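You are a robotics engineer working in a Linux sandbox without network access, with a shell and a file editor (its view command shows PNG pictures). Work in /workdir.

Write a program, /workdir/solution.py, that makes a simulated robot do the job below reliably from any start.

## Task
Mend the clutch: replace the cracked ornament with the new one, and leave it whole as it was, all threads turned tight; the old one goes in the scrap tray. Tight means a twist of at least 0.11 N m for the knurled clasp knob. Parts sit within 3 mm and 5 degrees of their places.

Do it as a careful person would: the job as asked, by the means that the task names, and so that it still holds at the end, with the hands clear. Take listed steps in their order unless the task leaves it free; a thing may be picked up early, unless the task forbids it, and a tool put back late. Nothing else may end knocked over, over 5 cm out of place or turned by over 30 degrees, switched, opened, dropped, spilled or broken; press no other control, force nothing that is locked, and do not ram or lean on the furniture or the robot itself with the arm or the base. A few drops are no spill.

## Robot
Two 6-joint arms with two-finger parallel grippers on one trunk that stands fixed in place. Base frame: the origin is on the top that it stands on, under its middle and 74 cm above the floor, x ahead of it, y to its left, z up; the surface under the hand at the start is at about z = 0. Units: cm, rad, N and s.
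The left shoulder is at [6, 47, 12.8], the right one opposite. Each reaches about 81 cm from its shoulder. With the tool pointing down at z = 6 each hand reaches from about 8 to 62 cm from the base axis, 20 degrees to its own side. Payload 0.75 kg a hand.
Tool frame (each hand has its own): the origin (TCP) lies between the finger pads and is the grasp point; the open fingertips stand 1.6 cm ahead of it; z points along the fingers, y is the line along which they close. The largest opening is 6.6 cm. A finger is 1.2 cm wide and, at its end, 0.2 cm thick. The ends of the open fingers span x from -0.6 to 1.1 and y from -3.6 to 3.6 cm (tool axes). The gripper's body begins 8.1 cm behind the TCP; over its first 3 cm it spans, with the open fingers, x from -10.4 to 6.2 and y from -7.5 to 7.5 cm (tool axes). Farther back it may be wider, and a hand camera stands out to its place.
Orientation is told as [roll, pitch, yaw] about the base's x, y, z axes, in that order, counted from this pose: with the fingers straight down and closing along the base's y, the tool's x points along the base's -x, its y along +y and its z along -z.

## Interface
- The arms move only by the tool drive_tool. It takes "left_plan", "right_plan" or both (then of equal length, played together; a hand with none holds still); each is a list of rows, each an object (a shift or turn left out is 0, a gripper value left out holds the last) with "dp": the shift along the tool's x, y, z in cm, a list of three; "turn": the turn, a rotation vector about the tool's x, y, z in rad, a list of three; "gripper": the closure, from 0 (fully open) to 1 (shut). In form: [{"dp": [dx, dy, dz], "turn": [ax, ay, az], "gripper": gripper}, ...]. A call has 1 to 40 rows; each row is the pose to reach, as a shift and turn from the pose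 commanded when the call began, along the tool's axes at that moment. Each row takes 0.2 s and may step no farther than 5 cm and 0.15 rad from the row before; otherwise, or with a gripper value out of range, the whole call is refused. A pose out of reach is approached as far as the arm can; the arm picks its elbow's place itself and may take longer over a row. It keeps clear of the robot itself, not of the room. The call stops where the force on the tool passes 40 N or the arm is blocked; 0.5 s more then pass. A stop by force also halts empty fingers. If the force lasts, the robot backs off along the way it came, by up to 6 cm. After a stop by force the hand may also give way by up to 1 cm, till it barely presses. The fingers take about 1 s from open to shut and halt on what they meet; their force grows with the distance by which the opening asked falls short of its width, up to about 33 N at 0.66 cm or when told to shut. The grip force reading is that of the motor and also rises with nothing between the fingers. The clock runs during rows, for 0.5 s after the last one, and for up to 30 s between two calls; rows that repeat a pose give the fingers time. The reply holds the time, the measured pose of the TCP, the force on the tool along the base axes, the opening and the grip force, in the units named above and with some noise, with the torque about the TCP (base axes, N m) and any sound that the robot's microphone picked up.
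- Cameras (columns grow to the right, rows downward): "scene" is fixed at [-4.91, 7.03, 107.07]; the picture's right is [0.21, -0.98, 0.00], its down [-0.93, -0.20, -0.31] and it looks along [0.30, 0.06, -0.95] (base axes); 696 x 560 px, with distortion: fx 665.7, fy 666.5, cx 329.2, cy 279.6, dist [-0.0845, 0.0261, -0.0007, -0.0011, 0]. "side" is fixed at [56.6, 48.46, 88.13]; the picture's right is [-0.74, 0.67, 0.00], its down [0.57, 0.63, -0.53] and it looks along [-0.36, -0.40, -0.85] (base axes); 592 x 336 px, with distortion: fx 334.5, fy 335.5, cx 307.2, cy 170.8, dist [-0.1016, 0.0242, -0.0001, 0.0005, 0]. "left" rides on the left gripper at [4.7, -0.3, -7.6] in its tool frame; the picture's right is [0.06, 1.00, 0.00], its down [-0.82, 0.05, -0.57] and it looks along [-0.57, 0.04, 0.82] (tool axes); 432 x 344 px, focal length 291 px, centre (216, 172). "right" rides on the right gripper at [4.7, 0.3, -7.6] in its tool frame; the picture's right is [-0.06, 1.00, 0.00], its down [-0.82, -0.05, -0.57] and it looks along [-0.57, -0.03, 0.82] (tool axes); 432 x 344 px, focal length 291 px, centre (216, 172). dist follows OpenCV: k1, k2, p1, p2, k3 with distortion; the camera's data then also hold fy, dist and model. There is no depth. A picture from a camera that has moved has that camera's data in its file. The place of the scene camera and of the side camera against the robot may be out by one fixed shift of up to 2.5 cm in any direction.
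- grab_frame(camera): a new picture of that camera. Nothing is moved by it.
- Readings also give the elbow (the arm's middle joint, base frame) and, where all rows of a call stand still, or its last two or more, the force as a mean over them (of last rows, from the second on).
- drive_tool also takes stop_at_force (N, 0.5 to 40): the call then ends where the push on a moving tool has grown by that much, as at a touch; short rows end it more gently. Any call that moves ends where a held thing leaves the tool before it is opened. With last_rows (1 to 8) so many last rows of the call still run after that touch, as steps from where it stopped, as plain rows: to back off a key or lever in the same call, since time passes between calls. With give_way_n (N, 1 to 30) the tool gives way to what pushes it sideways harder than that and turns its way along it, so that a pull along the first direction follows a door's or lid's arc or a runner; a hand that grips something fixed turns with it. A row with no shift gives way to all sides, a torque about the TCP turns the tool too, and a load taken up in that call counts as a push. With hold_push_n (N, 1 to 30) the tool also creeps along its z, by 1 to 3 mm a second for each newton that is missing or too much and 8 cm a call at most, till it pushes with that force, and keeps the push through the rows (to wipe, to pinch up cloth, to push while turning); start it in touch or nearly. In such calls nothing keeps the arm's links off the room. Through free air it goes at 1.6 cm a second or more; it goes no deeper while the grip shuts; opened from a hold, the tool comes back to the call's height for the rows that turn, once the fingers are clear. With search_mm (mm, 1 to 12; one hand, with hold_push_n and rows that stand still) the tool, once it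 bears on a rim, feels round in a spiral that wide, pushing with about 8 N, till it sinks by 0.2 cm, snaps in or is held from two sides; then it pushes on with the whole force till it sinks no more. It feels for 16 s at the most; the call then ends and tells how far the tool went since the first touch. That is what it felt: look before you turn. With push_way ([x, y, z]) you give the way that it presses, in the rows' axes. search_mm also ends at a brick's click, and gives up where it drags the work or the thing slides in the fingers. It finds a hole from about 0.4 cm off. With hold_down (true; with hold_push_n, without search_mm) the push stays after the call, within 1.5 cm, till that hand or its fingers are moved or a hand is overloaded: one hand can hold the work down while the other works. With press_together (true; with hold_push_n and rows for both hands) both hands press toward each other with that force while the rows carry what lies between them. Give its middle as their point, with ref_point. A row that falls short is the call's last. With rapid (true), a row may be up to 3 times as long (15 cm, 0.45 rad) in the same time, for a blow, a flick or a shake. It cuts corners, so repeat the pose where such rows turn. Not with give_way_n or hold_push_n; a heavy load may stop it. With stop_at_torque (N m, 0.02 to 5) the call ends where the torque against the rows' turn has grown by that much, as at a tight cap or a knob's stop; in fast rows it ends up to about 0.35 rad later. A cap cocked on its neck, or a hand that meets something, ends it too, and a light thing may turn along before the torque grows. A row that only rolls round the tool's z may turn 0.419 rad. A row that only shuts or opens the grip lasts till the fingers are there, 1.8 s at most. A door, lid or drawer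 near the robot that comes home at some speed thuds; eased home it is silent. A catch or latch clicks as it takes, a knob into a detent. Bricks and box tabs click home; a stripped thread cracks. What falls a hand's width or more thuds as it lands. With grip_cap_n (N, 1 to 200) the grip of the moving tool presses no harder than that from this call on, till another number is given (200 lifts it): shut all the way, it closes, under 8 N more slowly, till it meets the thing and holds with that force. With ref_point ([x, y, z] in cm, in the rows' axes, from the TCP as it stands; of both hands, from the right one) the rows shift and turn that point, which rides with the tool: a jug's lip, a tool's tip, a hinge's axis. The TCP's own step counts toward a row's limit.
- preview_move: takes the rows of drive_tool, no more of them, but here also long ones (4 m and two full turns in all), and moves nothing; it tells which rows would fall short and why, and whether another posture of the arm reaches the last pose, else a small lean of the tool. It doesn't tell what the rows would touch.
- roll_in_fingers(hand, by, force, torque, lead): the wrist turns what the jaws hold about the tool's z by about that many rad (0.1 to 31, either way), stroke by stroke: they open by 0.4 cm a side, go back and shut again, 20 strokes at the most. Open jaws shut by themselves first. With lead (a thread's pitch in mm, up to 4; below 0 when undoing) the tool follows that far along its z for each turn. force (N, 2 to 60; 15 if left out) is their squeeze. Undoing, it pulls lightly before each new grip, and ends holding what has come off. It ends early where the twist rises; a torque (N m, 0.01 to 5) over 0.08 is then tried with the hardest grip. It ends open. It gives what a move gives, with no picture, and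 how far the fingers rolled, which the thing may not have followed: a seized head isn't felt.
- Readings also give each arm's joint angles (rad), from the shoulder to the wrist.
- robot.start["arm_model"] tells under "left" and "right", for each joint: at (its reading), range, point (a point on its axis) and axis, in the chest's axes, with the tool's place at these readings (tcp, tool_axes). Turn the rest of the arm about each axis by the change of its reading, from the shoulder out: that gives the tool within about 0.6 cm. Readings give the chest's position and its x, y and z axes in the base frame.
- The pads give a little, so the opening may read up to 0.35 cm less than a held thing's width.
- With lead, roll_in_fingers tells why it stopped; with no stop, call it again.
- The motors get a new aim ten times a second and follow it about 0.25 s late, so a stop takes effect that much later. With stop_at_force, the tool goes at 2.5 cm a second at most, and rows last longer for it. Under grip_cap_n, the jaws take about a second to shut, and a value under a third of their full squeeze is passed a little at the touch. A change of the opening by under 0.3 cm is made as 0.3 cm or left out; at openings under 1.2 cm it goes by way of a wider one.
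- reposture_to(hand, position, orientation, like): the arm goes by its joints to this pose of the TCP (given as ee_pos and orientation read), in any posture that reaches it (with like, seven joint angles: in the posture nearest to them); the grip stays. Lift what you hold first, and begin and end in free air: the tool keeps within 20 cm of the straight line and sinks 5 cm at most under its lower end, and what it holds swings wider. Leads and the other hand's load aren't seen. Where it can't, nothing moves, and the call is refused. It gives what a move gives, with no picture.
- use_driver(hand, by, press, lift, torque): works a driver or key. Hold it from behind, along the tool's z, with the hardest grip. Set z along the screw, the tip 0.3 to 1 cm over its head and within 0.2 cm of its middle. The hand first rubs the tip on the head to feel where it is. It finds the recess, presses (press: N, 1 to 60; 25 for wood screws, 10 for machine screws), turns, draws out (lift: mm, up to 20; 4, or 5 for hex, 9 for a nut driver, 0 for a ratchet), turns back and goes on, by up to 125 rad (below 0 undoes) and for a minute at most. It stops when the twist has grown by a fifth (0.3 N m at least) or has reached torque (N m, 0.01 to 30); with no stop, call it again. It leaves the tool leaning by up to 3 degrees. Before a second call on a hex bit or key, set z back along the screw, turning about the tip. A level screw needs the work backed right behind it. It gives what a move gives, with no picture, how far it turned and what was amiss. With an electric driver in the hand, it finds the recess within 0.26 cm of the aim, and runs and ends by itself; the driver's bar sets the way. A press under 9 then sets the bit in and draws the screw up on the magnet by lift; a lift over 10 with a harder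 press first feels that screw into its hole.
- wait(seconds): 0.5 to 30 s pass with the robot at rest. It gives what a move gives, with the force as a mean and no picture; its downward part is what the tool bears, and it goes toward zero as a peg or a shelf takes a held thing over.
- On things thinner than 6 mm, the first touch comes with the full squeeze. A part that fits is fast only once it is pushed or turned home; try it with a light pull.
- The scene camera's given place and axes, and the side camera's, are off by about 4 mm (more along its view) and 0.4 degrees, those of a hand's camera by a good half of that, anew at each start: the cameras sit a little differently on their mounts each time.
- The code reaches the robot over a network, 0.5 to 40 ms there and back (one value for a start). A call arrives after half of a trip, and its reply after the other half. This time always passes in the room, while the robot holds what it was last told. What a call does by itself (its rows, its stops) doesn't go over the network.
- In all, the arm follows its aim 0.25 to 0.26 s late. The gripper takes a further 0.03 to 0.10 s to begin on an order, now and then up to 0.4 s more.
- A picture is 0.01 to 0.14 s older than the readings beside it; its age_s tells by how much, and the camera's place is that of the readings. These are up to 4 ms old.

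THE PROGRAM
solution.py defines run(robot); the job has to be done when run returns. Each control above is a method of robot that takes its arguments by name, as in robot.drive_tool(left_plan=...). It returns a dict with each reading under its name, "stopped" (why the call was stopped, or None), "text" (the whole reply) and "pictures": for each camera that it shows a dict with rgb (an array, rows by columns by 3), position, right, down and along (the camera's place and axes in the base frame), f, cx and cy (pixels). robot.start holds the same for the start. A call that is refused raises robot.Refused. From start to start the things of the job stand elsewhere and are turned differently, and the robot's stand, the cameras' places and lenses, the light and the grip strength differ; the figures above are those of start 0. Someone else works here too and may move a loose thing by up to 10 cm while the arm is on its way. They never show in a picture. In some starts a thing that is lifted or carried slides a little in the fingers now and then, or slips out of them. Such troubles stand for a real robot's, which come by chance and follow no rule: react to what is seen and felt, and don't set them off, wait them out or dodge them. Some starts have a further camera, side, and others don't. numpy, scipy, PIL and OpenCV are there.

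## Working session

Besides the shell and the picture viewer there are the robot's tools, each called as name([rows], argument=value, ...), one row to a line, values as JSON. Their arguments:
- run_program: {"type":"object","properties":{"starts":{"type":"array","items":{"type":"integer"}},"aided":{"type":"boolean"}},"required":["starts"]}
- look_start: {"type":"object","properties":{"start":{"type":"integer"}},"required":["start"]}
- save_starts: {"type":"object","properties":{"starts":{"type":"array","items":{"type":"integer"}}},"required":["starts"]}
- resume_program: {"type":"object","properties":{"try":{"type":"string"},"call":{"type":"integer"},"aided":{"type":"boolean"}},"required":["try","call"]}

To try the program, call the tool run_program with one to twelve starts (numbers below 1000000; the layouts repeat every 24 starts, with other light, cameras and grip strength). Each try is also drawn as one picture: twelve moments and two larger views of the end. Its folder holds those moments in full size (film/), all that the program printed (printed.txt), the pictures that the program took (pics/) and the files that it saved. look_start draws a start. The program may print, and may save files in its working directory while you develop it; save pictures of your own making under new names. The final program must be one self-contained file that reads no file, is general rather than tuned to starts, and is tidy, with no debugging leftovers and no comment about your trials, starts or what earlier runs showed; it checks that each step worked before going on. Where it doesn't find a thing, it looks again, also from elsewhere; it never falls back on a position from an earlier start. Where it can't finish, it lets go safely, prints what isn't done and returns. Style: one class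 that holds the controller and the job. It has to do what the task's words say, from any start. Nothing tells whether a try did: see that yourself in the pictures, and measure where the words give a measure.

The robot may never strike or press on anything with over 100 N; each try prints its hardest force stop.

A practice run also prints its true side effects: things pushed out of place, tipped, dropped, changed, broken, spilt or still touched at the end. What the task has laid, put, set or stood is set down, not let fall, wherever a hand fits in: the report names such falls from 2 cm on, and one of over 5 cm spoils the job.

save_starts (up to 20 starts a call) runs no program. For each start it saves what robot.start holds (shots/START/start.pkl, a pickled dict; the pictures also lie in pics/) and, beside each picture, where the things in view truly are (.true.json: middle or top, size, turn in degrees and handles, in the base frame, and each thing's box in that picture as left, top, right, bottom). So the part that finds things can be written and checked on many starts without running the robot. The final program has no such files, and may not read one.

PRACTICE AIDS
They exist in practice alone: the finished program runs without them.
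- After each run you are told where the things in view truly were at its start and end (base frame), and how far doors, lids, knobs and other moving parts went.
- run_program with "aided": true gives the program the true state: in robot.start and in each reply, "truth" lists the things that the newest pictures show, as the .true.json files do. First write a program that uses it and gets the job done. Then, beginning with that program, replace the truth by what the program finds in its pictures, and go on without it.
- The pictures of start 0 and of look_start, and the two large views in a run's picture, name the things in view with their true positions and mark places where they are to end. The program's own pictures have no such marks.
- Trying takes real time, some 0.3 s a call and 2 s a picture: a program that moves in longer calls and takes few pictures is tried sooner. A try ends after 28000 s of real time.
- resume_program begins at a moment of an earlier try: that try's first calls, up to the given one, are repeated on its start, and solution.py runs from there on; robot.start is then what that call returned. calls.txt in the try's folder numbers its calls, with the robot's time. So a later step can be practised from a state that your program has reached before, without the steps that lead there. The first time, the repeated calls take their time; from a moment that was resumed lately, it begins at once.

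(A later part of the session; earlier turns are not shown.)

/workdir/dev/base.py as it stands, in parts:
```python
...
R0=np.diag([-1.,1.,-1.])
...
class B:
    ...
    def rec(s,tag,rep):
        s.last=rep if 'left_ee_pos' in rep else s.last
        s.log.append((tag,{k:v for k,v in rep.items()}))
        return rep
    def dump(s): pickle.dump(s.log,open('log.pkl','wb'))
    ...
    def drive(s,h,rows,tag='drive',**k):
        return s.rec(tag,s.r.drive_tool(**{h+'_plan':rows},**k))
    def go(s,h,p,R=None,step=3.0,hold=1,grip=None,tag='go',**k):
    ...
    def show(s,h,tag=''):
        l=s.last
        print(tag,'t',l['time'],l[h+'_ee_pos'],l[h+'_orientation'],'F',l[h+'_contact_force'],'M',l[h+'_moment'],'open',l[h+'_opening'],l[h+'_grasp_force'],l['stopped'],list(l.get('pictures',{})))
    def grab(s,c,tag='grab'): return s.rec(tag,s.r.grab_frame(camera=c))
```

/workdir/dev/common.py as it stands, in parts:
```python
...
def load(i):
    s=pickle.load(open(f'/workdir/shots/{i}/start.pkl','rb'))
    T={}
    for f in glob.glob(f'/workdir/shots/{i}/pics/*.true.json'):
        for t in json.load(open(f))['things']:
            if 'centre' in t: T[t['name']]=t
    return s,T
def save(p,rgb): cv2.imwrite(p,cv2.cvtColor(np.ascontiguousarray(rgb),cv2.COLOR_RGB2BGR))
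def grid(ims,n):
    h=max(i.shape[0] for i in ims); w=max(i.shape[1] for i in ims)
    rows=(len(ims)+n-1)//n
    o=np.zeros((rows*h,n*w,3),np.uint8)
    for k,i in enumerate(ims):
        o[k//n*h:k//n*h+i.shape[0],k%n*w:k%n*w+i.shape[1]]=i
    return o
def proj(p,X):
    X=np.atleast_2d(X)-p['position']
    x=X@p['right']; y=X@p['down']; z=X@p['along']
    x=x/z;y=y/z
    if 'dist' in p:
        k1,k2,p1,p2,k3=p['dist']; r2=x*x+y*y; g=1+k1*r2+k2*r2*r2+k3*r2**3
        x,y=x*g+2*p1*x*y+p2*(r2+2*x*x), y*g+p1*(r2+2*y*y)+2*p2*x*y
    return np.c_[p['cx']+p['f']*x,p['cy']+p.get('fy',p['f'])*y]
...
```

```bash
cd /workdir; ls -R runs | head -60; head -c 5000 runs/003_start0/printed.txt; cat runs/003_start0/calls.txt | head -20
```

```text
runs:
003_start0

runs/003_start0:
calls.txt
film
film.png
log.pkl
pics
printed.txt
solution.py

runs/003_start0/film:
00_0s.png
01_0s.png
02_5s.png
03_5s.png
04_5s.png
05_11s.png
06_11s.png
07_16s.png
08_16s.png
09_16s.png
10_21s.png
11_21s.png

runs/003_start0/pics:
000_left.json
000_left.png
000_right.json
000_right.png
000_scene.json
000_scene.png
000_side.json
000_side.png
003_left.json
003_left.png
008_left.json
008_left.png
011_left.json
011_left.png
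014_left.json
014_left.png
018_left.json
018_left.png
021_left.json
021_left.png
025_left.json
025_left.png
028_left.json
028_left.png
031_left.json
031_left.png
['stopped', 'text', 'time', 'left_ee_pos', 'left_orientation', 'left_contact_force', 'left_moment', 'left_opening', 'left_grasp_force', 'left_joint angles', 'left_elbow', 'right_ee_pos', 'right_orientation', 'right_contact_force', 'right_moment', 'right_opening', 'right_grasp_force', 'right_joint angles', 'right_elbow', 'chest position', 'chest axes', 'truth', 'pictures', 'arm_model']
time: 3.2
left_ee_pos: [19.27, 10.04, 28.82]
left_orientation: [0.014, -0.007, -0.005]
left_contact_force: [-2.4, 6.7, -5.1]
left_moment: [-0.14, -0.01, -0.08]
left_opening: 6.6
left_grasp_force: 0.1
left_joint angles: [1.23, 0.15, 0.0, 1.178, -0.01, 1.826, 1.223]
left_elbow: [9.49, 37.2, 41.58]
right_ee_pos: [30.03, -46.97, 32.38]
right_orientation: [0.0, 0.017, -0.003]
right_contact_force: [0.7, 1.4, 0.0]
right_moment: [-0.07, 0.03, -0.03]
right_opening: 6.6
right_grasp_force: 0.0
right_joint angles: [0.002, -0.332, 0.0, 1.59, 0.0, 1.902, 0.005]
right_elbow: [1.8, -47.01, 43.1]
left joints allow a turn about the tool's z of: [4.189, -1.745]
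chest position: [0.01, -0.02, 12.81]
chest axes: [[1.0, 0.0, 0.0], [0.0, 1.0, 0.0], [0.0, 0.0, 1.0]]
['stopped', 'text', 'time', 'left_ee_pos', 'left_orientation', 'left_contact_force', 'left_moment', 'left_opening', 'left_grasp_force', 'left_joint angles', 'left_elbow', 'right_ee_pos', 'right_orientation', 'right_contact_force', 'right_moment', 'right_opening', 'right_grasp_force', 'right_joint angles', 'right_elbow', "left joints allow a turn about the tool's z of", 'chest position', 'chest axes', 'truth', 'pictures']
 t 3.2 [19.27, 10.04, 28.82] [0.014, -0.007, -0.005] F [-2.4, 6.7, -5.1] M [-0.14, -0.01, -0.08] open 6.6 0.1 None []
1.462606430053711
 t 4.1 [19.03, 9.95, 28.95] [0.012, -0.005, 0.005] F [-1.2, 4.9, -4.3] M [-0.03, -0.07, -0.05] open 6.6 0.0 None []
taken
['stopped', 'text', 'taken', 'truth', 'pictures'] ['left']
{'stopped': None, 'text': 'left hand would fall short: row 1 (row 1: joint 5 at its end (1 is at the shoulder); short by 18.3 cm and 0.0 rad; no clear posture reaches the last pose from here)', 'left hand would fall short': 'row 1 (row 1: joint 5 at its end (1 is at the shoulder); short by 18.3 cm and 0.0 rad; no clear posture reaches the last pose from here)', 'truth': [{'name': 'ornament', 'centre': [36.8, -8.2, 1.0], 'size': [3.8, 3.8, 2.0], 'yaw': -28.0, 'tilt': 0, 'foot_top_z': [0.0, 2.0]}, {'name': 'knurled clasp knob', 'centre': [19.0, 10.0, 15.1], 'size': [2.5, 2.5, 2.0], 'yaw': -90.0, 'tilt': 0, 'foot_top_z': [14.1, 16.0]}, {'name': 'cracked ornament', 'centre': [19.0, 10.0, 13.1], 'size': [3.8, 3.8, 2.0], 'yaw': -90.0, 'tilt': 0, 'foot_top_z': [12.1, 14.1]}, {'name': 'scrap tray', 'top': [30.2, 29.9, 0.4], 'size': [12.4, 9.4], 'yaw': -72.0}, {'name': 'box clutch', 'centre': [19.0, 10.0, 8.0], 'size': [17.0, 4.8, 13.6], 'yaw': -90.0, 'tilt':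 0, 'foot_top_z': [1.2, 14.8]}, {'name': 'scrap tray', 'centre': [30.2, 29.9, 1.3], 'size': [14.0, 11.0, 2.5], 'yaw': -72.0, 'tilt': 0, 'foot_top_z': [0.0, 2.5]}], 'pictures': {}}
[19.  10.  25.1] t 5.2 [18.78, 9.81, 24.94] [-0.002, 0.004, 0.003] F [3.0, -6.7, 3.0] M [0.09, -0.03, 0.02] open 6.6 0.0 None []
[19.  10.  25.1] t 6.2 [18.85, 9.9, 24.95] [0.002, 0.002, -0.004] F [-0.8, -2.0, -1.4] M [-0.12, 0.01, 0.06] open 6.6 0.2 None []
[19.  10.  22.1] t 7.1 [19.03, 9.85, 22.22] [-0.005, 0.002, -0.004] F [1.6, -7.3, 2.0] M [0.13, -0.03, -0.01] open 6.6 0.0 None []
[19.  10.  22.1] t 8.0 [19.0, 10.06, 22.1] [-0.004, -0.002, 0.0] F [1.8, -7.6, 2.4] M [0.02, 0.05, -0.11] open 6.6 0.1 None []
[19.  10.  19.1] t 9.2 [19.08, 10.15, 19.57] [-0.005, -0.007, 0.006] F [0.5, -2.9, 3.3] M [0.08, -0.03, -0.02] open 6.6 0.0 None []
[19.  10.  19.1] t 10.1 [18.98, 10.01, 19.25] [-0.005, 0.002, -0.002] F [-0.7, 2.8, 0.8] M [-0.09, -0.04, 0.01] open 6.6 0.1 None []
[22.  10.  22.1] t 11.2 [21.65, 10.19, 21.8] [0.005, 0.002, 0.0] F [-2.6, 5.6, -3.8] M [-0.08, 0.02, 0.1] open 6.6 0.1 None []
[22.  10.  22.1] t 12.1 [22.02, 9.97, 22.06] [0.005, 0.002, -0.002] F [-2.5, 5.4, -2.7] M [-0.12, 0.0, 0.1] open 6.6 0.1 None []
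[16.  10.  22.1] t 13.5 [16.66, 9.68, 21.72] [0.009, -0.002, 0.0] F [2.6, -7.4, 1.3] M [0.09, 0.07, -0.08] open 6.6 0.0 None []
[16.  10.  22.1] t 14.4 [16.02, 9.94, 22.15] [0.0, -0.005, 0.003] F [2.3, -6.8, 2.2] M [0.14, -0.03, -0.06] open 6.6 0.1 None []
[19.  13.  22.1] t 15.5 [18.76, 12.82, 22.19] [-0.002, 0.005, 0.004] F [1.1, -7.1, 1.4] M [0.07, -0.05, 0.1] open 6.6 0.0 None []
[19.  13.  22.1] t 16.4 [18.89, 13.02, 22.06] [0.0, 0.003, -0.007] F [1.6, -6.7, 1.8] M [0.07, 0.06, 0.09] open 6.6 0.3 None []
[19.   7.  22.1] t 17.8 [19.15, 7.65, 22.37] [-0.01, -0.005, 0.003] F [-1.8, 6.9, -3.0] M [-0.11, 0.04, -0.07] open 6.6 0.1 None []
[19.   7.  22.1] t 18.7 [19.0, 6.99, 22.1] [0.0, 0.0, 0.005] F [-1.5, 7.6, -2.7] M [-0.09, -0.06, -0.06] open 6.6 0.0 None []
[19.  10.  22.1] t 19.8 [18.79, 9.45, 21.75] [0.014, 0.003, -0.004] F [2.4, -7.6, 1.6] M [0.09, -0.07, 0.08] open 6.6 0.1 None []
[19.  10.  22.1] t 20.8 [18.95, 91 3.2 s drive_tool
2 4.1 s drive_tool
3 4.1 s grab_frame
4 4.1 s preview_move
5 5.2 s drive_tool
6 6.2 s drive_tool
7 6.2 s grab_frame
8 7.1 s drive_tool
9 8.0 s drive_tool
10 8.0 s grab_frame
11 9.2 s drive_tool
12 10.1 s drive_tool
13 10.1 s grab_frame
14 11.2 s drive_tool
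15 12.1 s drive_tool
16 12.1 s grab_frame
17 13.5 s drive_tool
18 14.4 s drive_tool
19 14.4 s grab_frame
20 15.5 s drive_tool
```

```bash
cd /workdir/dev; cat >> common.py <<'E'
def rlog(d): return pickle.load(open(glob.glob(f'/workdir/runs/{d}*/log.pkl')[0],'rb'))
def pics(L,cam=None):
    return [(t,c,p) for t,r in L for c,p in r.get('pictures',{}).items() if cam is None or c in cam]
E
python3 -c "
from common import *
L=rlog('003')
ims=[]
for t,c,p in pics(L):
    im=p['rgb'].copy()
    u=proj(p,[19,10,16])[0]; cv2.circle(im,(int(u[0]),int(u[1])),2,(0,255,0),-1); ims.append(im)
save('h.png',grid(ims,3))
save('l.png',cv2.resize(pics(L)[3][2]['rgb'],None,fx=3,fy=3,interpolation=cv2.INTER_CUBIC))
"
```

```text
(no output)
```

View /workdir/dev/h.png

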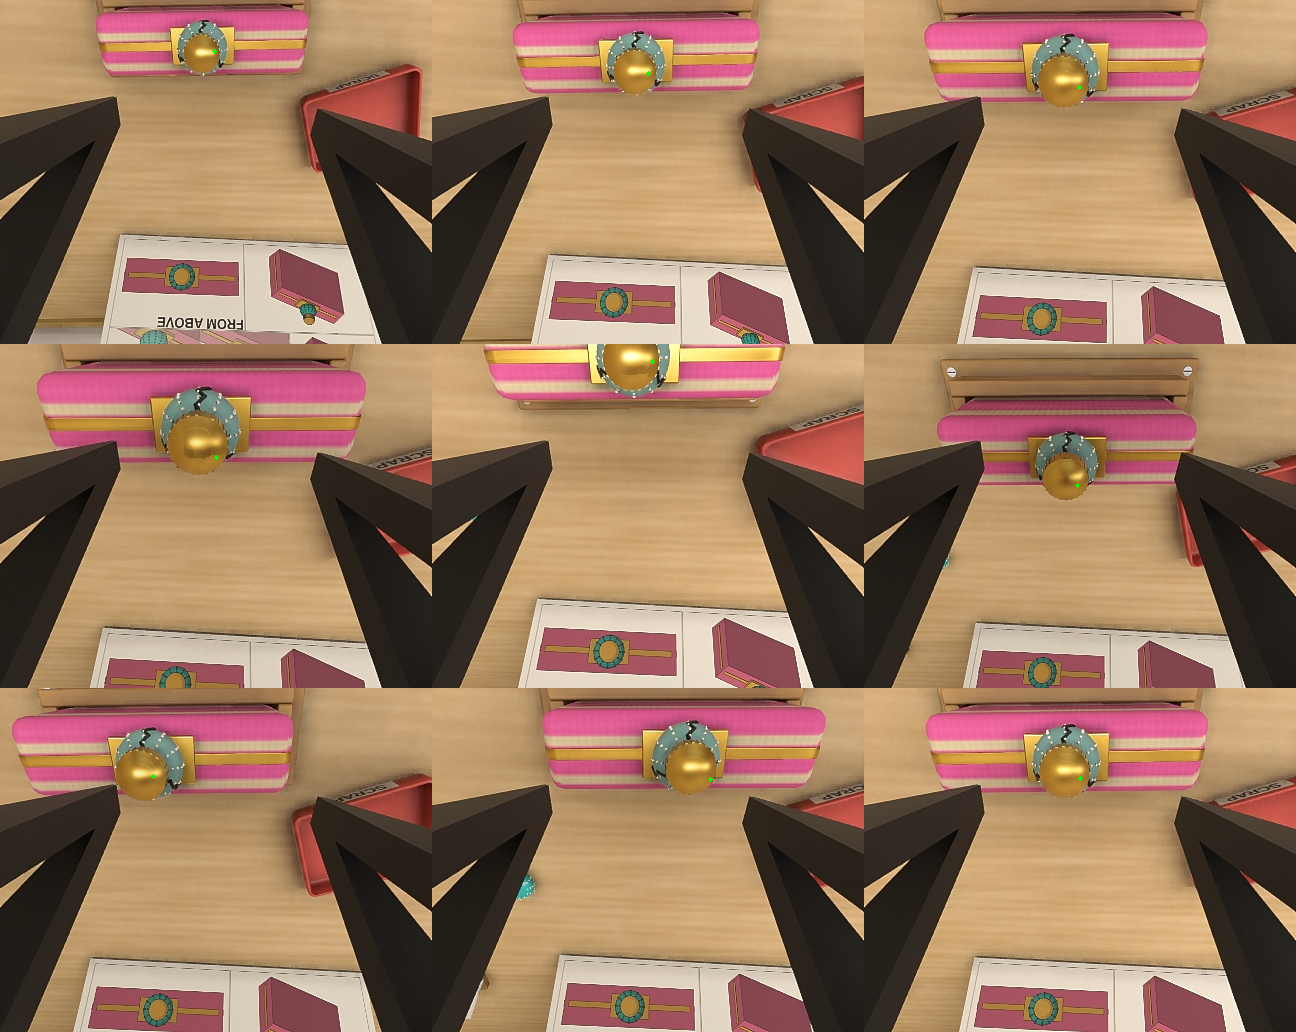

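View /workdir/dev/l.png

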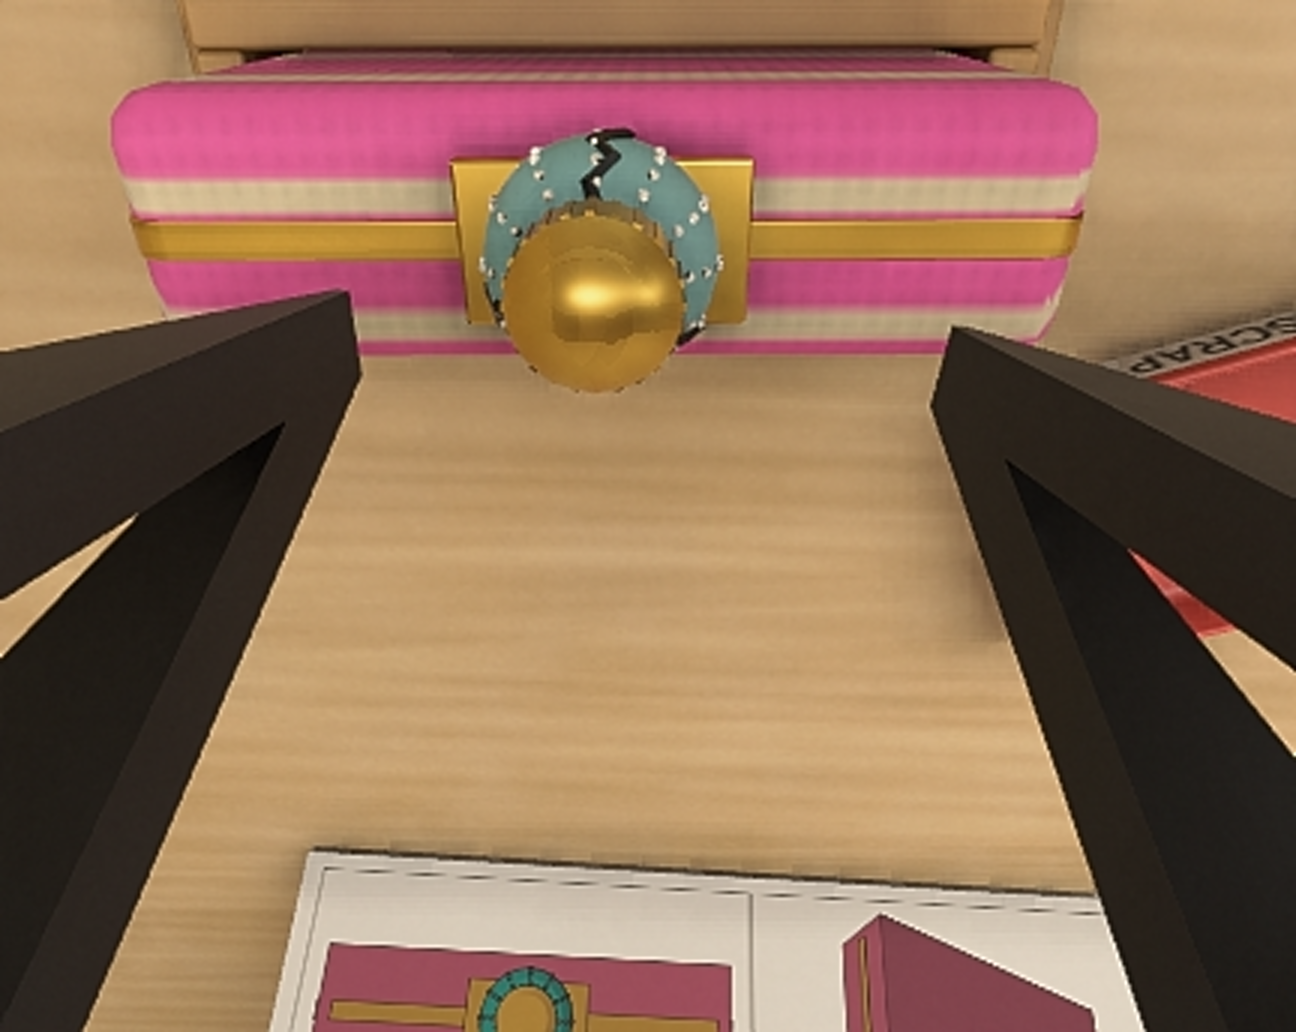

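View /workdir/runs/003_start0/film.png

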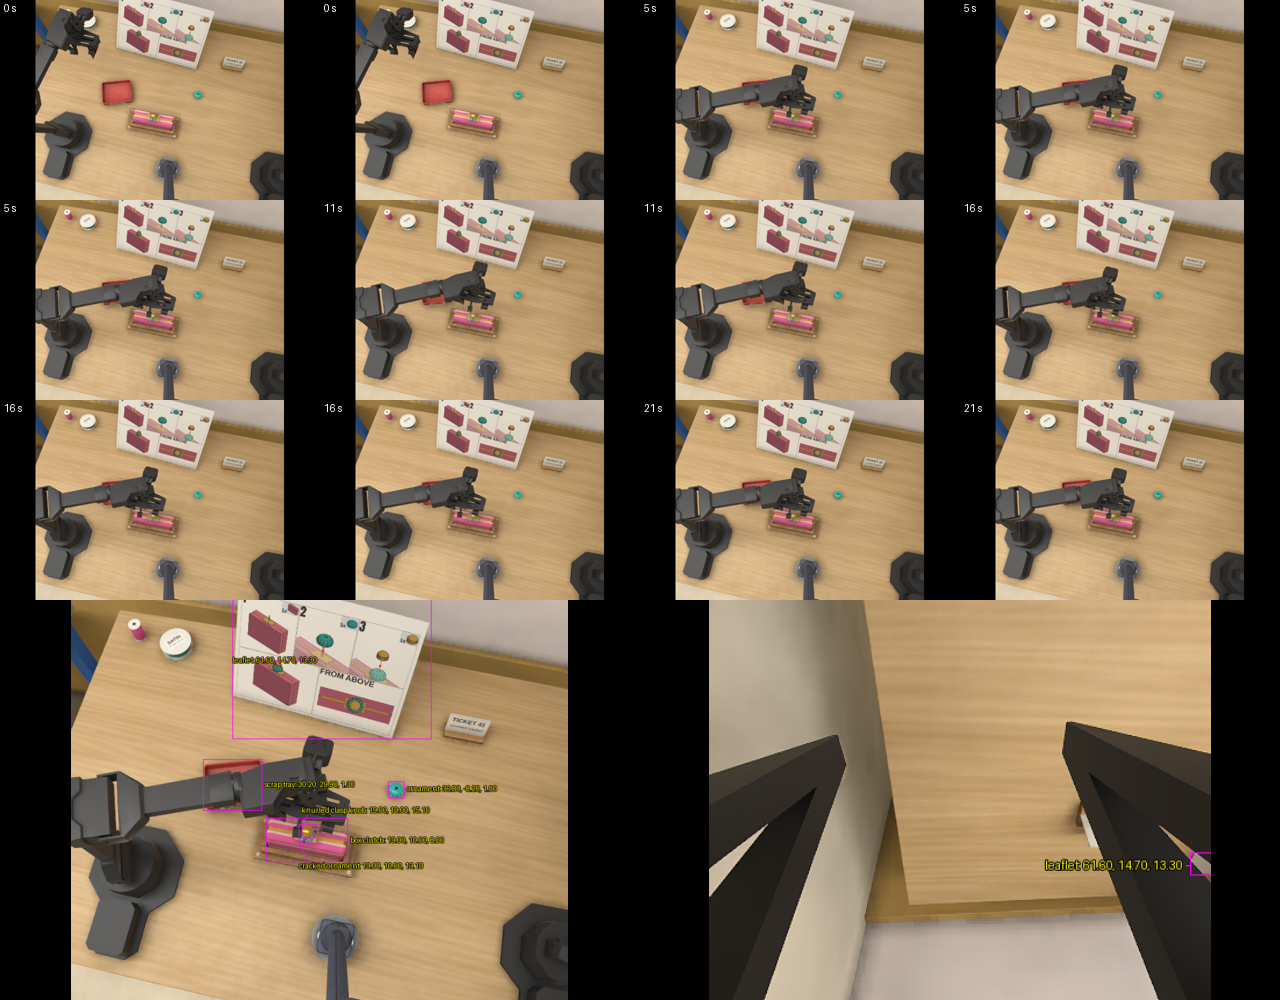

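```bash
cd /workdir; cat >> dev/base.py <<'E'
    def tr(s,*names):
        for t in s.last.get('truth',[]):
            if 'centre' in t and any(n in t['name'] for n in names): print('     ',t['name'],t['centre'],t['yaw'],t['tilt'],t['foot_top_z'])
    def go2(s,h,p,R=None,n=2,**k):
        for i in range(n): s.go(h,p,R,**k)
        s.show(h,str(np.round(p,2)))
    def grip(s,h,g,n=1,**k):
        s.drive(h,[{'gripper':g}]*n,'grip',**k); s.show(h,'grip')
    def roll(s,h,**k):
        t=time.time(); r=s.rec('roll',s.r.roll_in_fingers(hand=h,**k)); s.show(h,'roll'+str(k))
        print({a:b for a,b in r.items() if not a.startswith(('left_','right_','chest','text','truth','pictures'))}); s.tr('knob','cracked','clutch')
E
cat dev/base.py > solution.py; cat >> solution.py <<'E'
def run(robot):
    b=B(robot); h='left'
    k=np.array([19,10-0.7,0.])
    b.go(h,k+[0,0,24],R0)
    b.go2(h,k+[0,0,19],R0)
    b.go2(h,k+[0,0,16.0],R0); b.grab(h)
    b.grip(h,0.45); b.grab(h); b.tr('knob')
    b.grip(h,1.0,grip_cap_n=20); b.grab(h); b.tr('knob','cracked','clutch')
    b.grip(h,1.0,grip_cap_n=200); b.grab(h); b.tr('knob','cracked','clutch')
    b.roll(h,by=-3,force=30,lead=-1.0); b.grab(h)
    b.roll(h,by=-10,force=30,lead=-1.0); b.grab(h)
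    b.dump()
E
```

```text
(no output)
```

run_program(starts=[0], aided=true)

```text
start 0: the program ran to its end; ended at 110 s after 16 calls; force stops 0; side effects: clasp knob is still touched; picture: runs/004_start0/film.png
truly, at the start (base frame, cm): ornament middle [36.8, -8.2, 1.0], turned -28.0 degrees; knurled clasp knob middle [19.0, 10.0, 15.1], turned -90.0 degrees; cracked ornament middle [19.0, 10.0, 13.1], turned -90.0 degrees; scrap tray top [30.2, 29.9, 0.4], turned -72.0 degrees; scrap tray middle [30.2, 29.9, 1.3], turned -72.0 degrees; box clutch middle [19.0, 10.0, 8.0], turned -90.0 degrees; leaflet middle [61.6, 14.7, 13.3], turned -95.0 degrees; ribbon reel middle [65.8, 55.0, 1.3], turned -40.0 degrees
truly, at the end (base frame, cm): ornament middle [36.8, -8.2, 1.0], turned -28.0 degrees; knurled clasp knob middle [19.1, 10.1, 15.2], turned -29.0 degrees; cracked ornament middle [19.1, 10.1, 13.1], turned -90.0 degrees; box clutch middle [19.1, 10.1, 8.0], turned -90.0 degrees; scrap tray middle [30.2, 29.9, 1.3], turned -72.0 degrees; leaflet middle [61.6, 14.7, 13.3], turned -95.0 degrees
[19.   9.3 19. ] t 5.2 [18.85, 9.17, 18.85] [0.0, 0.005, 0.0] F [1.0, -2.5, 2.1] M [0.01, -0.04, 0.08] open 6.6 0.1 None []
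[19.   9.3 16. ] t 7.0 [18.96, 9.22, 15.88] [-0.005, -0.004, -0.005] F [-1.4, -1.7, 2.0] M [0.05, 0.06, 0.03] open 6.6 0.2 None []
grip t 8.2 [18.96, 9.24, 15.8] [-0.004, -0.002, -0.003] F [0.1, 0.6, 1.2] M [0.02, 0.0, -0.1] open 3.6 0.1 None []
      knurled clasp knob [19.0, 10.0, 15.1] -90.0 0 [14.1, 16.0]
grip t 9.5 [18.95, 9.26, 15.79] [-0.004, -0.002, -0.003] F [-1.5, 1.4, 1.4] M [-0.13, -0.1, 0.02] open 2.43 18.1 None []
      knurled clasp knob [19.0, 10.0, 15.1] -90.0 0 [14.1, 16.0]
      cracked ornament [19.0, 10.0, 13.1] -90.0 0 [12.1, 14.1]
      box clutch [19.0, 10.0, 8.0] -90.0 0 [1.2, 14.8]
grip t 10.8 [18.95, 9.26, 15.79] [-0.001, -0.002, -0.004] F [-1.9, 1.6, 2.5] M [-0.18, -0.08, 0.01] open 2.4 32.3 None []
      knurled clasp knob [19.0, 10.0, 15.1] -90.0 0 [14.1, 16.0]
      cracked ornament [19.0, 10.0, 13.1] -90.0 0 [12.1, 14.1]
      box clutch [19.0, 10.0, 8.0] -90.0 0 [1.2, 14.8]
roll{'by': -3, 'force': 30, 'lead': -1.0} t 65.8 [18.96, 9.28, 15.9] [0.002, 0.002, 0.244] F [0.5, -0.6, -0.1] M [0.13, -0.03, 0.03] open 3.8 0.0 None []
{'stopped': None, 'time': 65.8, 'fingers rolled': -3.002, 'strokes': 6}
      knurled clasp knob [18.9, 10.1, 15.1] 80.0 0 [14.1, 16.1]
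      cracked ornament [18.9, 10.1, 13.1] -90.0 0 [12.1, 14.1]
      box clutch [18.9, 10.1, 8.0] -90.0 0 [1.2, 14.8]
roll{'by': -10, 'force': 30, 'lead': -1.0} t 110.1 [19.02, 9.21, 15.99] [-0.002, 0.0, 1.819] F [-0.5, -1.3, 1.3] M [0.24, -0.09, 0.01] open 2.41 32.8 the arm has no room for the strokes []
{'stopped': 'the arm has no room for the strokes', 'time': 110.1, 'fingers rolled': -4.416, 'strokes': 5}
      knurled clasp knob [19.1, 10.1, 15.2] -29.0 0 [14.2, 16.1]
      cracked ornament [19.1, 10.1, 13.1] -90.0 0 [12.1, 14.1]
      box clutch [19.1, 10.1, 8.0] -90.0 0 [1.2, 14.8]
```

```bash
cd /workdir/dev; python3 -c "
from common import *
L=rlog('004')
save('h.png',grid([p['rgb'] for t,c,p in pics(L)],3))
print([r['text'] for t,r in L if t=='roll'][1])
"
```

```text
time: 110.1
left_ee_pos: [19.02, 9.21, 15.99]
left_orientation: [-0.002, 0.0, 1.819]
left_contact_force: [-0.5, -1.3, 1.3]
left_moment: [0.24, -0.09, 0.01]
left_opening: 2.41
left_grasp_force: 32.8
left_joint angles: [1.239, 0.154, 0.0, 1.604, -0.002, 1.384, 3.058]
left_elbow: [9.4, 37.1, 41.5]
right_ee_pos: [30.02, -46.99, 32.39]
right_orientation: [0.002, 0.016, -0.004]
right_contact_force: [-0.2, 0.4, 0.7]
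right_moment: [0.01, 0.02, -0.01]
right_opening: 6.6
right_grasp_force: 0.1
right_joint angles: [0.0, -0.333, 0.0, 1.59, 0.002, 1.901, 0.003]
right_elbow: [1.8, -47.01, 43.1]
chest position: [0.01, -0.02, 12.81]
chest axes: [[1.0, 0.0, 0.0], [0.0, 1.0, 0.0], [0.0, 0.0, 1.0]]
fingers rolled: -4.416
strokes: 5
stopped: the arm has no room for the strokes
```

View /workdir/dev/h.png

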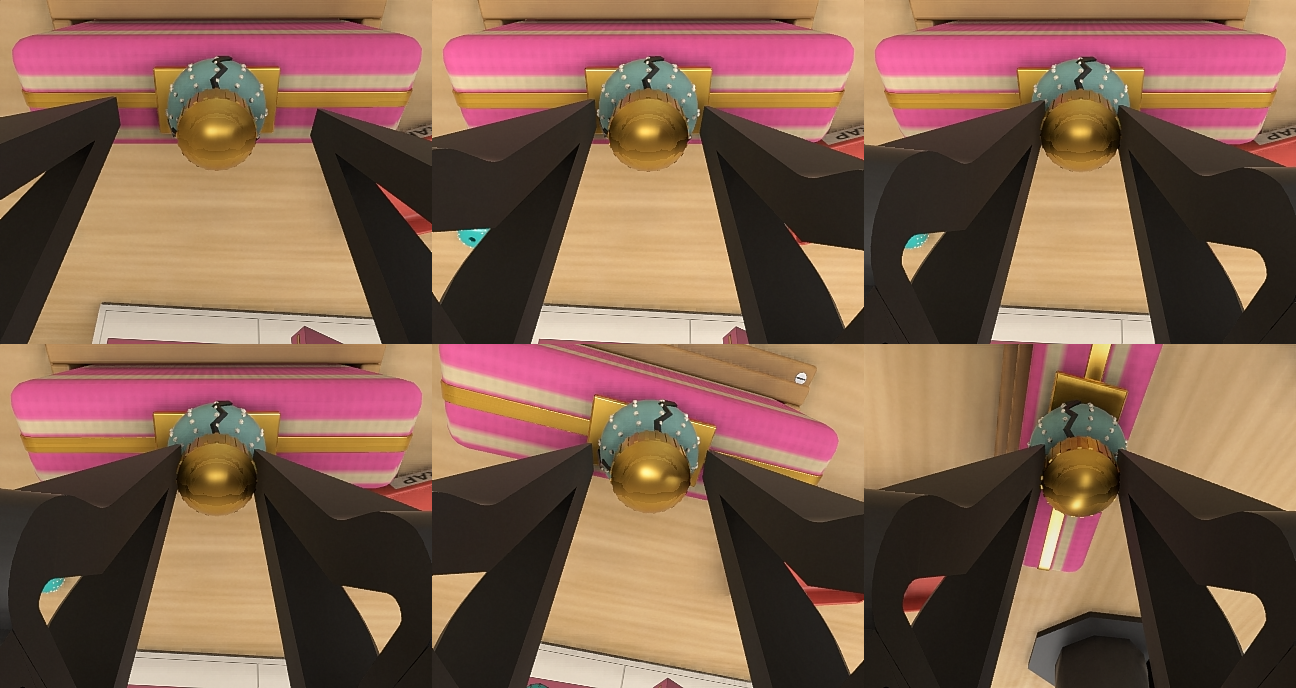

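```bash
cd /workdir; cat runs/004_start0/calls.txt; cat >> dev/base.py <<'E'
    def spin(s,h,a,dz=0.0,step=0.3,**k):
        n=int(np.ceil(abs(a)/step))
        rows=[{'dp':[0,0,dz*i/n],'turn':[0,0,a*i/n]} for i in range(1,n+1)]
        s.drive(h,rows,'spin',**k); s.show(h,f'spin{a}')
E
cat dev/base.py > solution.py; cat >> solution.py <<'E'
def run(robot):
    b=B(robot); h='left'
    b.spin(h,-1.2); b.tr('knob','cracked','clutch')
    for i in range(14):
        t=time.time()
        b.drive(h,[{'gripper':0.45}]); b.tr('knob')
        b.spin(h,2.6)
        b.grip(h,1.0)
        b.spin(h,-2.6,dz=-0.04); b.tr('knob','cracked','clutch')
        b.drive(h,[{'dp':[0,0,-0.5]}]*2); b.show(h,'pull'); b.tr('knob','cracked','clutch')
        T={t['name']:t for t in b.last['truth'] if 'centre' in t}
        if T['knurled clasp knob']['foot_top_z'][0]>T['box clutch']['foot_top_z'][1]+0.05: break
        b.drive(h,[{'dp':[0,0,0.5]}]*2); b.show(h,'back')
        print(time.time()-t)
    b.grab(h)
    b.dump()
E
```

```text
1 3.1 s drive_tool
2 4.3 s drive_tool
3 5.2 s drive_tool
4 6.1 s drive_tool
5 7.0 s drive_tool
6 7.0 s grab_frame
7 8.2 s drive_tool
8 8.2 s grab_frame
9 9.5 s drive_tool
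10 9.5 s grab_frame
11 10.8 s drive_tool
12 10.8 s grab_frame
13 65.8 s roll_in_fingers
14 65.8 s grab_frame
15 110.1 s roll_in_fingers
16 110.2 s grab_frame
```

resume_program(try="004_start0", call=11, aided=true)

```text
start 0: the program ran to its end; ended at 131 s after 86 calls; force stops 0; side effects: clasp knob is still touched; picture: runs/005_start0/film.png
truly, at the start (base frame, cm): ornament middle [36.8, -8.2, 1.0], turned -28.0 degrees; knurled clasp knob middle [19.0, 10.0, 15.1], turned -90.0 degrees; cracked ornament middle [19.0, 10.0, 13.1], turned -90.0 degrees; scrap tray top [30.2, 29.9, 0.4], turned -72.0 degrees; scrap tray middle [30.2, 29.9, 1.3], turned -72.0 degrees; box clutch middle [19.0, 10.0, 8.0], turned -90.0 degrees; leaflet middle [61.6, 14.7, 13.3], turned -95.0 degrees; ribbon reel middle [65.8, 55.0, 1.3], turned -40.0 degrees
truly, at the end (base frame, cm): ornament middle [36.8, -8.2, 1.0], turned -28.0 degrees; knurled clasp knob middle [19.1, 10.1, 15.7], turned -137.0 degrees; cracked ornament middle [19.1, 10.1, 13.3], turned -90.0 degrees; scrap tray top [30.2, 29.9, 0.4], turned -72.0 degrees; box clutch middle [19.0, 10.0, 8.2], turned -90.0 degrees; scrap tray middle [30.2, 29.9, 1.3], turned -72.0 degrees; leaflet middle [61.6, 14.7, 13.3], turned -95.0 degrees
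 -8.1] M [-0.32, -0.24, -0.09] open 2.36 32.8 None []
      knurled clasp knob [19.0, 10.1, 15.6] -79.0 1 [14.6, 16.5]
      cracked ornament [19.0, 10.1, 13.2] -90.0 1 [12.2, 14.2]
      box clutch [19.0, 10.1, 8.1] -90.0 1 [1.2, 14.9]
back t 113.7 [19.01, 9.39, 15.84] [0.004, -0.009, 1.194] F [0.2, -0.9, 0.0] M [0.14, -0.08, -0.06] open 2.36 33.0 None []
7.762690782546997
      knurled clasp knob [18.9, 10.0, 15.5] -79.0 0 [14.5, 16.4]
spin2.6 t 116.9 [19.04, 9.34, 15.82] [0.004, 0.007, -1.387] F [-1.0, 1.4, -0.1] M [-0.04, -0.04, 0.03] open 3.67 0.0 None []
grip t 118.0 [19.0, 9.35, 15.84] [0.002, 0.007, -1.393] F [-0.5, 1.6, 0.2] M [-0.09, -0.12, 0.09] open 2.36 33.2 None []
spin-2.6 t 120.3 [18.92, 9.11, 15.83] [-0.002, 0.0, 1.183] F [1.9, -4.8, -0.1] M [-0.03, -0.08, -0.07] open 2.29 32.9 None []
      knurled clasp knob [19.1, 10.1, 15.5] 76.0 0 [14.5, 16.5]
      cracked ornament [19.2, 10.2, 13.1] -90.0 0 [12.1, 14.1]
      box clutch [19.1, 10.1, 8.0] -90.0 0 [1.2, 14.9]
pull t 121.3 [18.92, 9.24, 15.95] [0.002, -0.007, 1.19] F [0.1, 0.9, -4.9] M [-0.32, -0.23, -0.11] open 2.29 33.1 None []
      knurled clasp knob [19.1, 10.3, 15.7] 77.0 1 [14.7, 16.7]
      cracked ornament [19.2, 10.3, 13.2] -90.0 1 [12.2, 14.3]
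      box clutch [19.1, 10.2, 8.1] -90.0 1 [1.2, 15.1]
back t 122.2 [18.94, 9.19, 15.94] [0.0, -0.006, 1.19] F [0.0, -1.7, -0.8] M [0.1, -0.1, -0.13] open 2.28 32.9 None []
9.29504132270813
      knurled clasp knob [19.1, 10.1, 15.5] 78.0 0 [14.5, 16.5]
spin2.6 t 125.4 [18.97, 9.32, 15.87] [0.004, 0.007, -1.389] F [-0.2, -0.1, -0.3] M [-0.11, -0.05, 0.08] open 3.58 0.0 None []
grip t 126.3 [18.96, 9.31, 15.87] [0.002, 0.007, -1.402] F [0.1, -2.4, 1.2] M [0.17, -0.06, 0.06] open 2.25 33.4 None []
spin-2.6 t 128.7 [19.0, 9.3, 15.88] [0.002, -0.005, 1.185] F [-0.7, 3.7, 0.4] M [-0.35, -0.15, -0.11] open 2.24 33.1 None []
      knurled clasp knob [19.1, 10.0, 15.6] -137.0 0 [14.6, 16.6]
      cracked ornament [19.1, 10.1, 13.1] -89.0 0 [12.1, 14.1]
      box clutch [19.0, 10.1, 8.0] -89.0 0 [1.2, 14.9]
pull t 129.6 [19.02, 9.4, 15.98] [0.005, -0.013, 1.192] F [-0.4, 5.0, -5.9] M [-0.46, -0.3, -0.02] open 2.24 33.2 None []
      knurled clasp knob [19.1, 10.2, 15.7] -137.0 1 [14.7, 16.7]
      cracked ornament [19.1, 10.2, 13.3] -90.0 1 [12.2, 14.3]
      box clutch [19.0, 10.1, 8.2] -90.0 1 [1.3, 15.0]
back t 130.5 [19.04, 9.34, 16.01] [0.004, -0.009, 1.192] F [0.0, 0.1, 0.7] M [0.07, -0.06, -0.09] open 2.24 32.7 None []
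9.240395545959473
```

```bash
cd /workdir; grep -A3 -E "^(spin-2.6|pull)" runs/005_start0/printed.txt | grep -v cracked | grep -v '^--' | cut -c1-150 | head -70
```

```text
spin-2.6 t 18.7 [18.97, 9.22, 15.56] [-0.002, 0.0, 1.185] F [0.8, -0.9, 2.5] M [-0.12, -0.08, -0.05] open 2.24 32.3 None []
      knurled clasp knob [19.1, 10.0, 15.1] 131.0 0 [14.1, 16.1]
      box clutch [19.0, 10.0, 8.0] -89.0 0 [1.2, 14.8]
pull t 19.7 [18.93, 9.32, 15.58] [0.002, -0.004, 1.189] F [-1.3, 1.8, -6.3] M [-0.3, -0.17, -0.08] open 2.24 33.5 None []
      knurled clasp knob [19.0, 10.1, 15.2] 132.0 1 [14.2, 16.1]
      box clutch [19.0, 10.1, 8.0] -90.0 1 [1.2, 14.9]
spin-2.6 t 27.5 [18.93, 9.26, 15.47] [0.0, -0.002, 1.185] F [-0.6, 1.8, -0.6] M [-0.15, -0.11, -0.06] open 2.25 33.2 None []
      knurled clasp knob [19.1, 10.1, 15.2] -90.0 0 [14.2, 16.1]
      box clutch [19.0, 10.1, 8.0] -90.0 0 [1.2, 14.8]
pull t 28.4 [18.96, 9.38, 15.62] [0.002, -0.009, 1.189] F [-1.7, 5.6, -7.0] M [-0.38, -0.22, -0.05] open 2.25 33.0 None []
      knurled clasp knob [19.1, 10.2, 15.3] -89.0 1 [14.3, 16.3]
      box clutch [19.0, 10.1, 8.2] -90.0 1 [1.2, 15.1]
spin-2.6 t 36.0 [18.99, 9.32, 15.5] [0.002, -0.005, 1.185] F [-0.5, 3.3, 0.3] M [-0.25, -0.13, -0.1] open 2.36 32.9 None []
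      knurled clasp knob [19.0, 10.0, 15.2] 56.0 1 [14.2, 16.2]
      box clutch [19.0, 10.0, 8.0] -90.0 1 [1.2, 14.9]
pull t 36.9 [18.97, 9.41, 15.57] [0.005, -0.01, 1.194] F [-1.2, 4.8, -6.3] M [-0.35, -0.24, -0.07] open 2.36 33.3 None []
      knurled clasp knob [19.0, 10.2, 15.3] 56.0 1 [14.3, 16.3]
      box clutch [19.0, 10.1, 8.1] -90.0 1 [1.2, 14.9]
spin-2.6 t 44.3 [18.96, 9.3, 15.48] [0.002, -0.007, 1.185] F [-0.3, -2.9, 3.7] M [0.09, -0.04, -0.07] open 2.38 33.3 None []
      knurled clasp knob [19.0, 10.1, 15.2] -154.0 0 [14.2, 16.2]
      box clutch [19.0, 10.1, 8.0] -90.0 0 [1.2, 14.8]
pull t 45.2 [18.95, 9.34, 15.5] [0.003, -0.009, 1.19] F [-0.2, 1.9, -5.9] M [-0.25, -0.15, -0.07] open 2.38 32.8 None []
      knurled clasp knob [19.0, 10.1, 15.2] -154.0 1 [14.2, 16.2]
      box clutch [19.0, 10.1, 8.0] -90.0 1 [1.2, 14.9]
spin-2.6 t 52.8 [18.9, 9.27, 15.54] [0.004, -0.005, 1.182] F [-0.9, 0.0, -0.2] M [-0.2, -0.13, -0.08] open 2.23 33.0 None []
      knurled clasp knob [19.0, 10.1, 15.3] -4.0 0 [14.3, 16.2]
      box clutch [19.0, 10.1, 8.0] -90.0 0 [1.2, 14.8]
pull t 53.7 [18.91, 9.39, 15.64] [0.007, -0.01, 1.188] F [-0.7, 2.5, -6.0] M [-0.37, -0.2, -0.11] open 2.23 32.8 None []
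      knurled clasp knob [19.0, 10.2, 15.4] -3.0 1 [14.4, 16.4]
      box clutch [19.0, 10.1, 8.1] -90.0 1 [1.2, 15.0]
spin-2.6 t 61.1 [19.01, 9.28, 15.58] [0.002, -0.003, 1.188] F [0.0, 0.6, -0.3] M [-0.33, -0.13, -0.08] open 2.23 32.7 None []
      knurled clasp knob [19.0, 9.9, 15.3] 134.0 0 [14.3, 16.3]
      box clutch [19.0, 9.9, 8.0] -90.0 0 [1.2, 14.8]
pull t 62.0 [18.98, 9.4, 15.69] [0.007, -0.012, 1.194] F [-1.4, 4.9, -6.0] M [-0.42, -0.25, -0.04] open 2.23 33.4 None []
      knurled clasp knob [19.0, 10.1, 15.4] 134.0 1 [14.4, 16.4]
      box clutch [19.0, 10.1, 8.1] -90.0 1 [1.3, 15.0]
spin-2.6 t 69.7 [18.84, 9.05, 15.56] [-0.002, 0.002, 1.178] F [0.2, -4.0, 0.5] M [-0.12, -0.15, -0.1] open 2.25 32.8 None []
      knurled clasp knob [19.1, 10.1, 15.3] -86.0 0 [14.3, 16.3]
      box clutch [19.1, 10.1, 8.0] -90.0 0 [1.2, 14.8]
pull t 70.6 [18.88, 9.16, 15.64] [0.0, -0.004, 1.185] F [-0.1, -2.4, -4.4] M [-0.45, -0.28, -0.07] open 2.25 33.2 None []
      knurled clasp knob [19.1, 10.2, 15.4] -86.0 0 [14.4, 16.4]
      box clutch [19.1, 10.1, 8.1] -90.0 1 [1.2, 15.0]
spin-2.6 t 78.3 [19.03, 9.35, 15.64] [0.002, -0.007, 1.187] F [-0.2, 2.5, 0.4] M [-0.28, -0.14, -0.08] open 2.39 32.7 None []
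      knurled clasp knob [19.1, 10.0, 15.4] 60.0 1 [14.4, 16.4]
      box clutch [19.0, 10.0, 8.1] -89.0 0 [1.2, 14.9]
pull t 79.2 [19.01, 9.48, 15.72] [0.007, -0.014, 1.192] F [-1.2, 3.8, -6.9] M [-0.34, -0.24, -0.04] open 2.39 33.4 None []
      knurled clasp knob [19.1, 10.2, 15.5] 60.0 1 [14.5, 16.5]
      box clutch [19.0, 10.1, 8.1] -90.0 1 [1.2, 15.0]
spin-2.6 t 86.7 [18.98, 9.18, 15.68] [0.0, -0.003, 1.183] F [0.0, -1.1, 0.9] M [-0.03, -0.09, -0.1] open 2.24 33.0 None []
      knurled clasp knob [19.2, 10.1, 15.4] -142.0 1 [14.4, 16.4]
      box clutch [19.1, 10.1, 8.0] -90.0 1 [1.2, 14.8]
pull t 87.6 [18.97, 9.24, 15.73] [0.002, -0.007, 1.188] F [0.8, 0.0, -4.5] M [-0.29, -0.25, -0.06] open 2.24 33.1 None []
      knurled clasp knob [19.2, 10.2, 15.5] -142.0 1 [14.5, 16.4]
      box clutch [19.1, 10.1, 8.1] -90.0 1 [1.2, 15.0]
spin-2.6 t 95.0 [18.94, 9.22, 15.71] [0.002, -0.004, 1.187] F [0.1, -1.2, -0.6] M [-0.16, 0.01, -0.08] open 2.23 32.7 None []
      knurled clasp knob [19.0, 10.0, 15.4] -2.0 0 [14.4, 16.4]
      box clutch [19.0, 10.0, 8.0] -90.0 0 [1.2, 14.8]
pull t 95.9 [18.96, 9.36, 15.79] [0.004, -0.012, 1.19] F [-0.3, 1.4, -5.9] M [-0.28, -0.22, -0.12] open 2.23 33.2 None []
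      knurled clasp knob [19.1, 10.2, 15.5] -2.0 1 [14.5, 16.5]
      box clutch [19.0, 10.1, 8.1] -90.0 1 [1.2, 15.0]
spin-2.6 t 103.3 [18.91, 9.16, 15.78] [0.002, -0.002, 1.187] F [0.4, -3.9, 0.8] M [-0.12, 0.01, -0.08] open 2.24 33.3 None []
      knurled clasp knob [19.1, 10.1, 15.4] 135.0 0 [14.5, 16.4]
      box clutch [19.1, 10.1, 8.0] -90.0 0 [1.2, 14.8]
pull t 104.2 [18.96, 9.21, 15.81] [0.0, -0.007, 1.194] F [0.4, 0.5, -4.0] M [-0.41, -0.21, -0.04] open 2.24 33.1 None []
      knurled clasp knob [19.1, 10.2, 15.5] 136.0 0 [14.5, 16.5]
      box clutch [19.1, 10.1, 8.1] -90.0 0 [1.2, 14.9]
spin-2.6 t 111.8 [19.02, 9.3, 15.8] [0.002, -0.005, 1.183] F [-0.1, 0.4, -0.4] M [-0.26, -0.15, -0.07] open 2.36 33.4 None []
      knurled clasp knob [19.1, 9.9, 15.5] -79.0 0 [14.5, 16.5]
      box clutch [19.0, 10.0, 8.0] -89.0 0 [1.2, 14.9]
pull t 112.8 [18.99, 9.49, 15.85] [0.007, -0.014, 1.193] F [-1.5, 5.0, -8.1] M [-0.32, -0.24, -0.09] open 2.36 32.8 None []
```

```bash
cd /workdir; cat dev/base.py > solution.py; cat >> solution.py <<'E'
def run(robot):
    b=B(robot); h='left'
    for i in range(14):
        b.drive(h,[{'gripper':0.45}]); b.tr('knob')
        b.spin(h,2.6); b.tr('knob')
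        b.grip(h,1.0)
        b.spin(h,-2.6,dz=-0.04); b.tr('knob','clutch')
        b.drive(h,[{'dp':[0,0,-0.7]}]*2); b.show(h,'pull'); b.tr('knob','clutch')
        T={t['name']:t for t in b.last['truth'] if 'centre' in t}
        if T['knurled clasp knob']['foot_top_z'][0]>T['box clutch']['foot_top_z'][1]+0.15: break
        b.drive(h,[{'dp':[0,0,0.7]}]*2); b.show(h,'back')
    b.grab(h)
    b.spin(h,1.2)
    k=np.array([19,10-0.7,0.])
    for d in ([0,0,18],[0,0,20],[0,0,23],[-3,0,20],[-5,0,17]):
        b.go2(h,k+d,R0); b.grab(h); b.tr('knob')
    b.dump()
E
```

```text
(no output)
```

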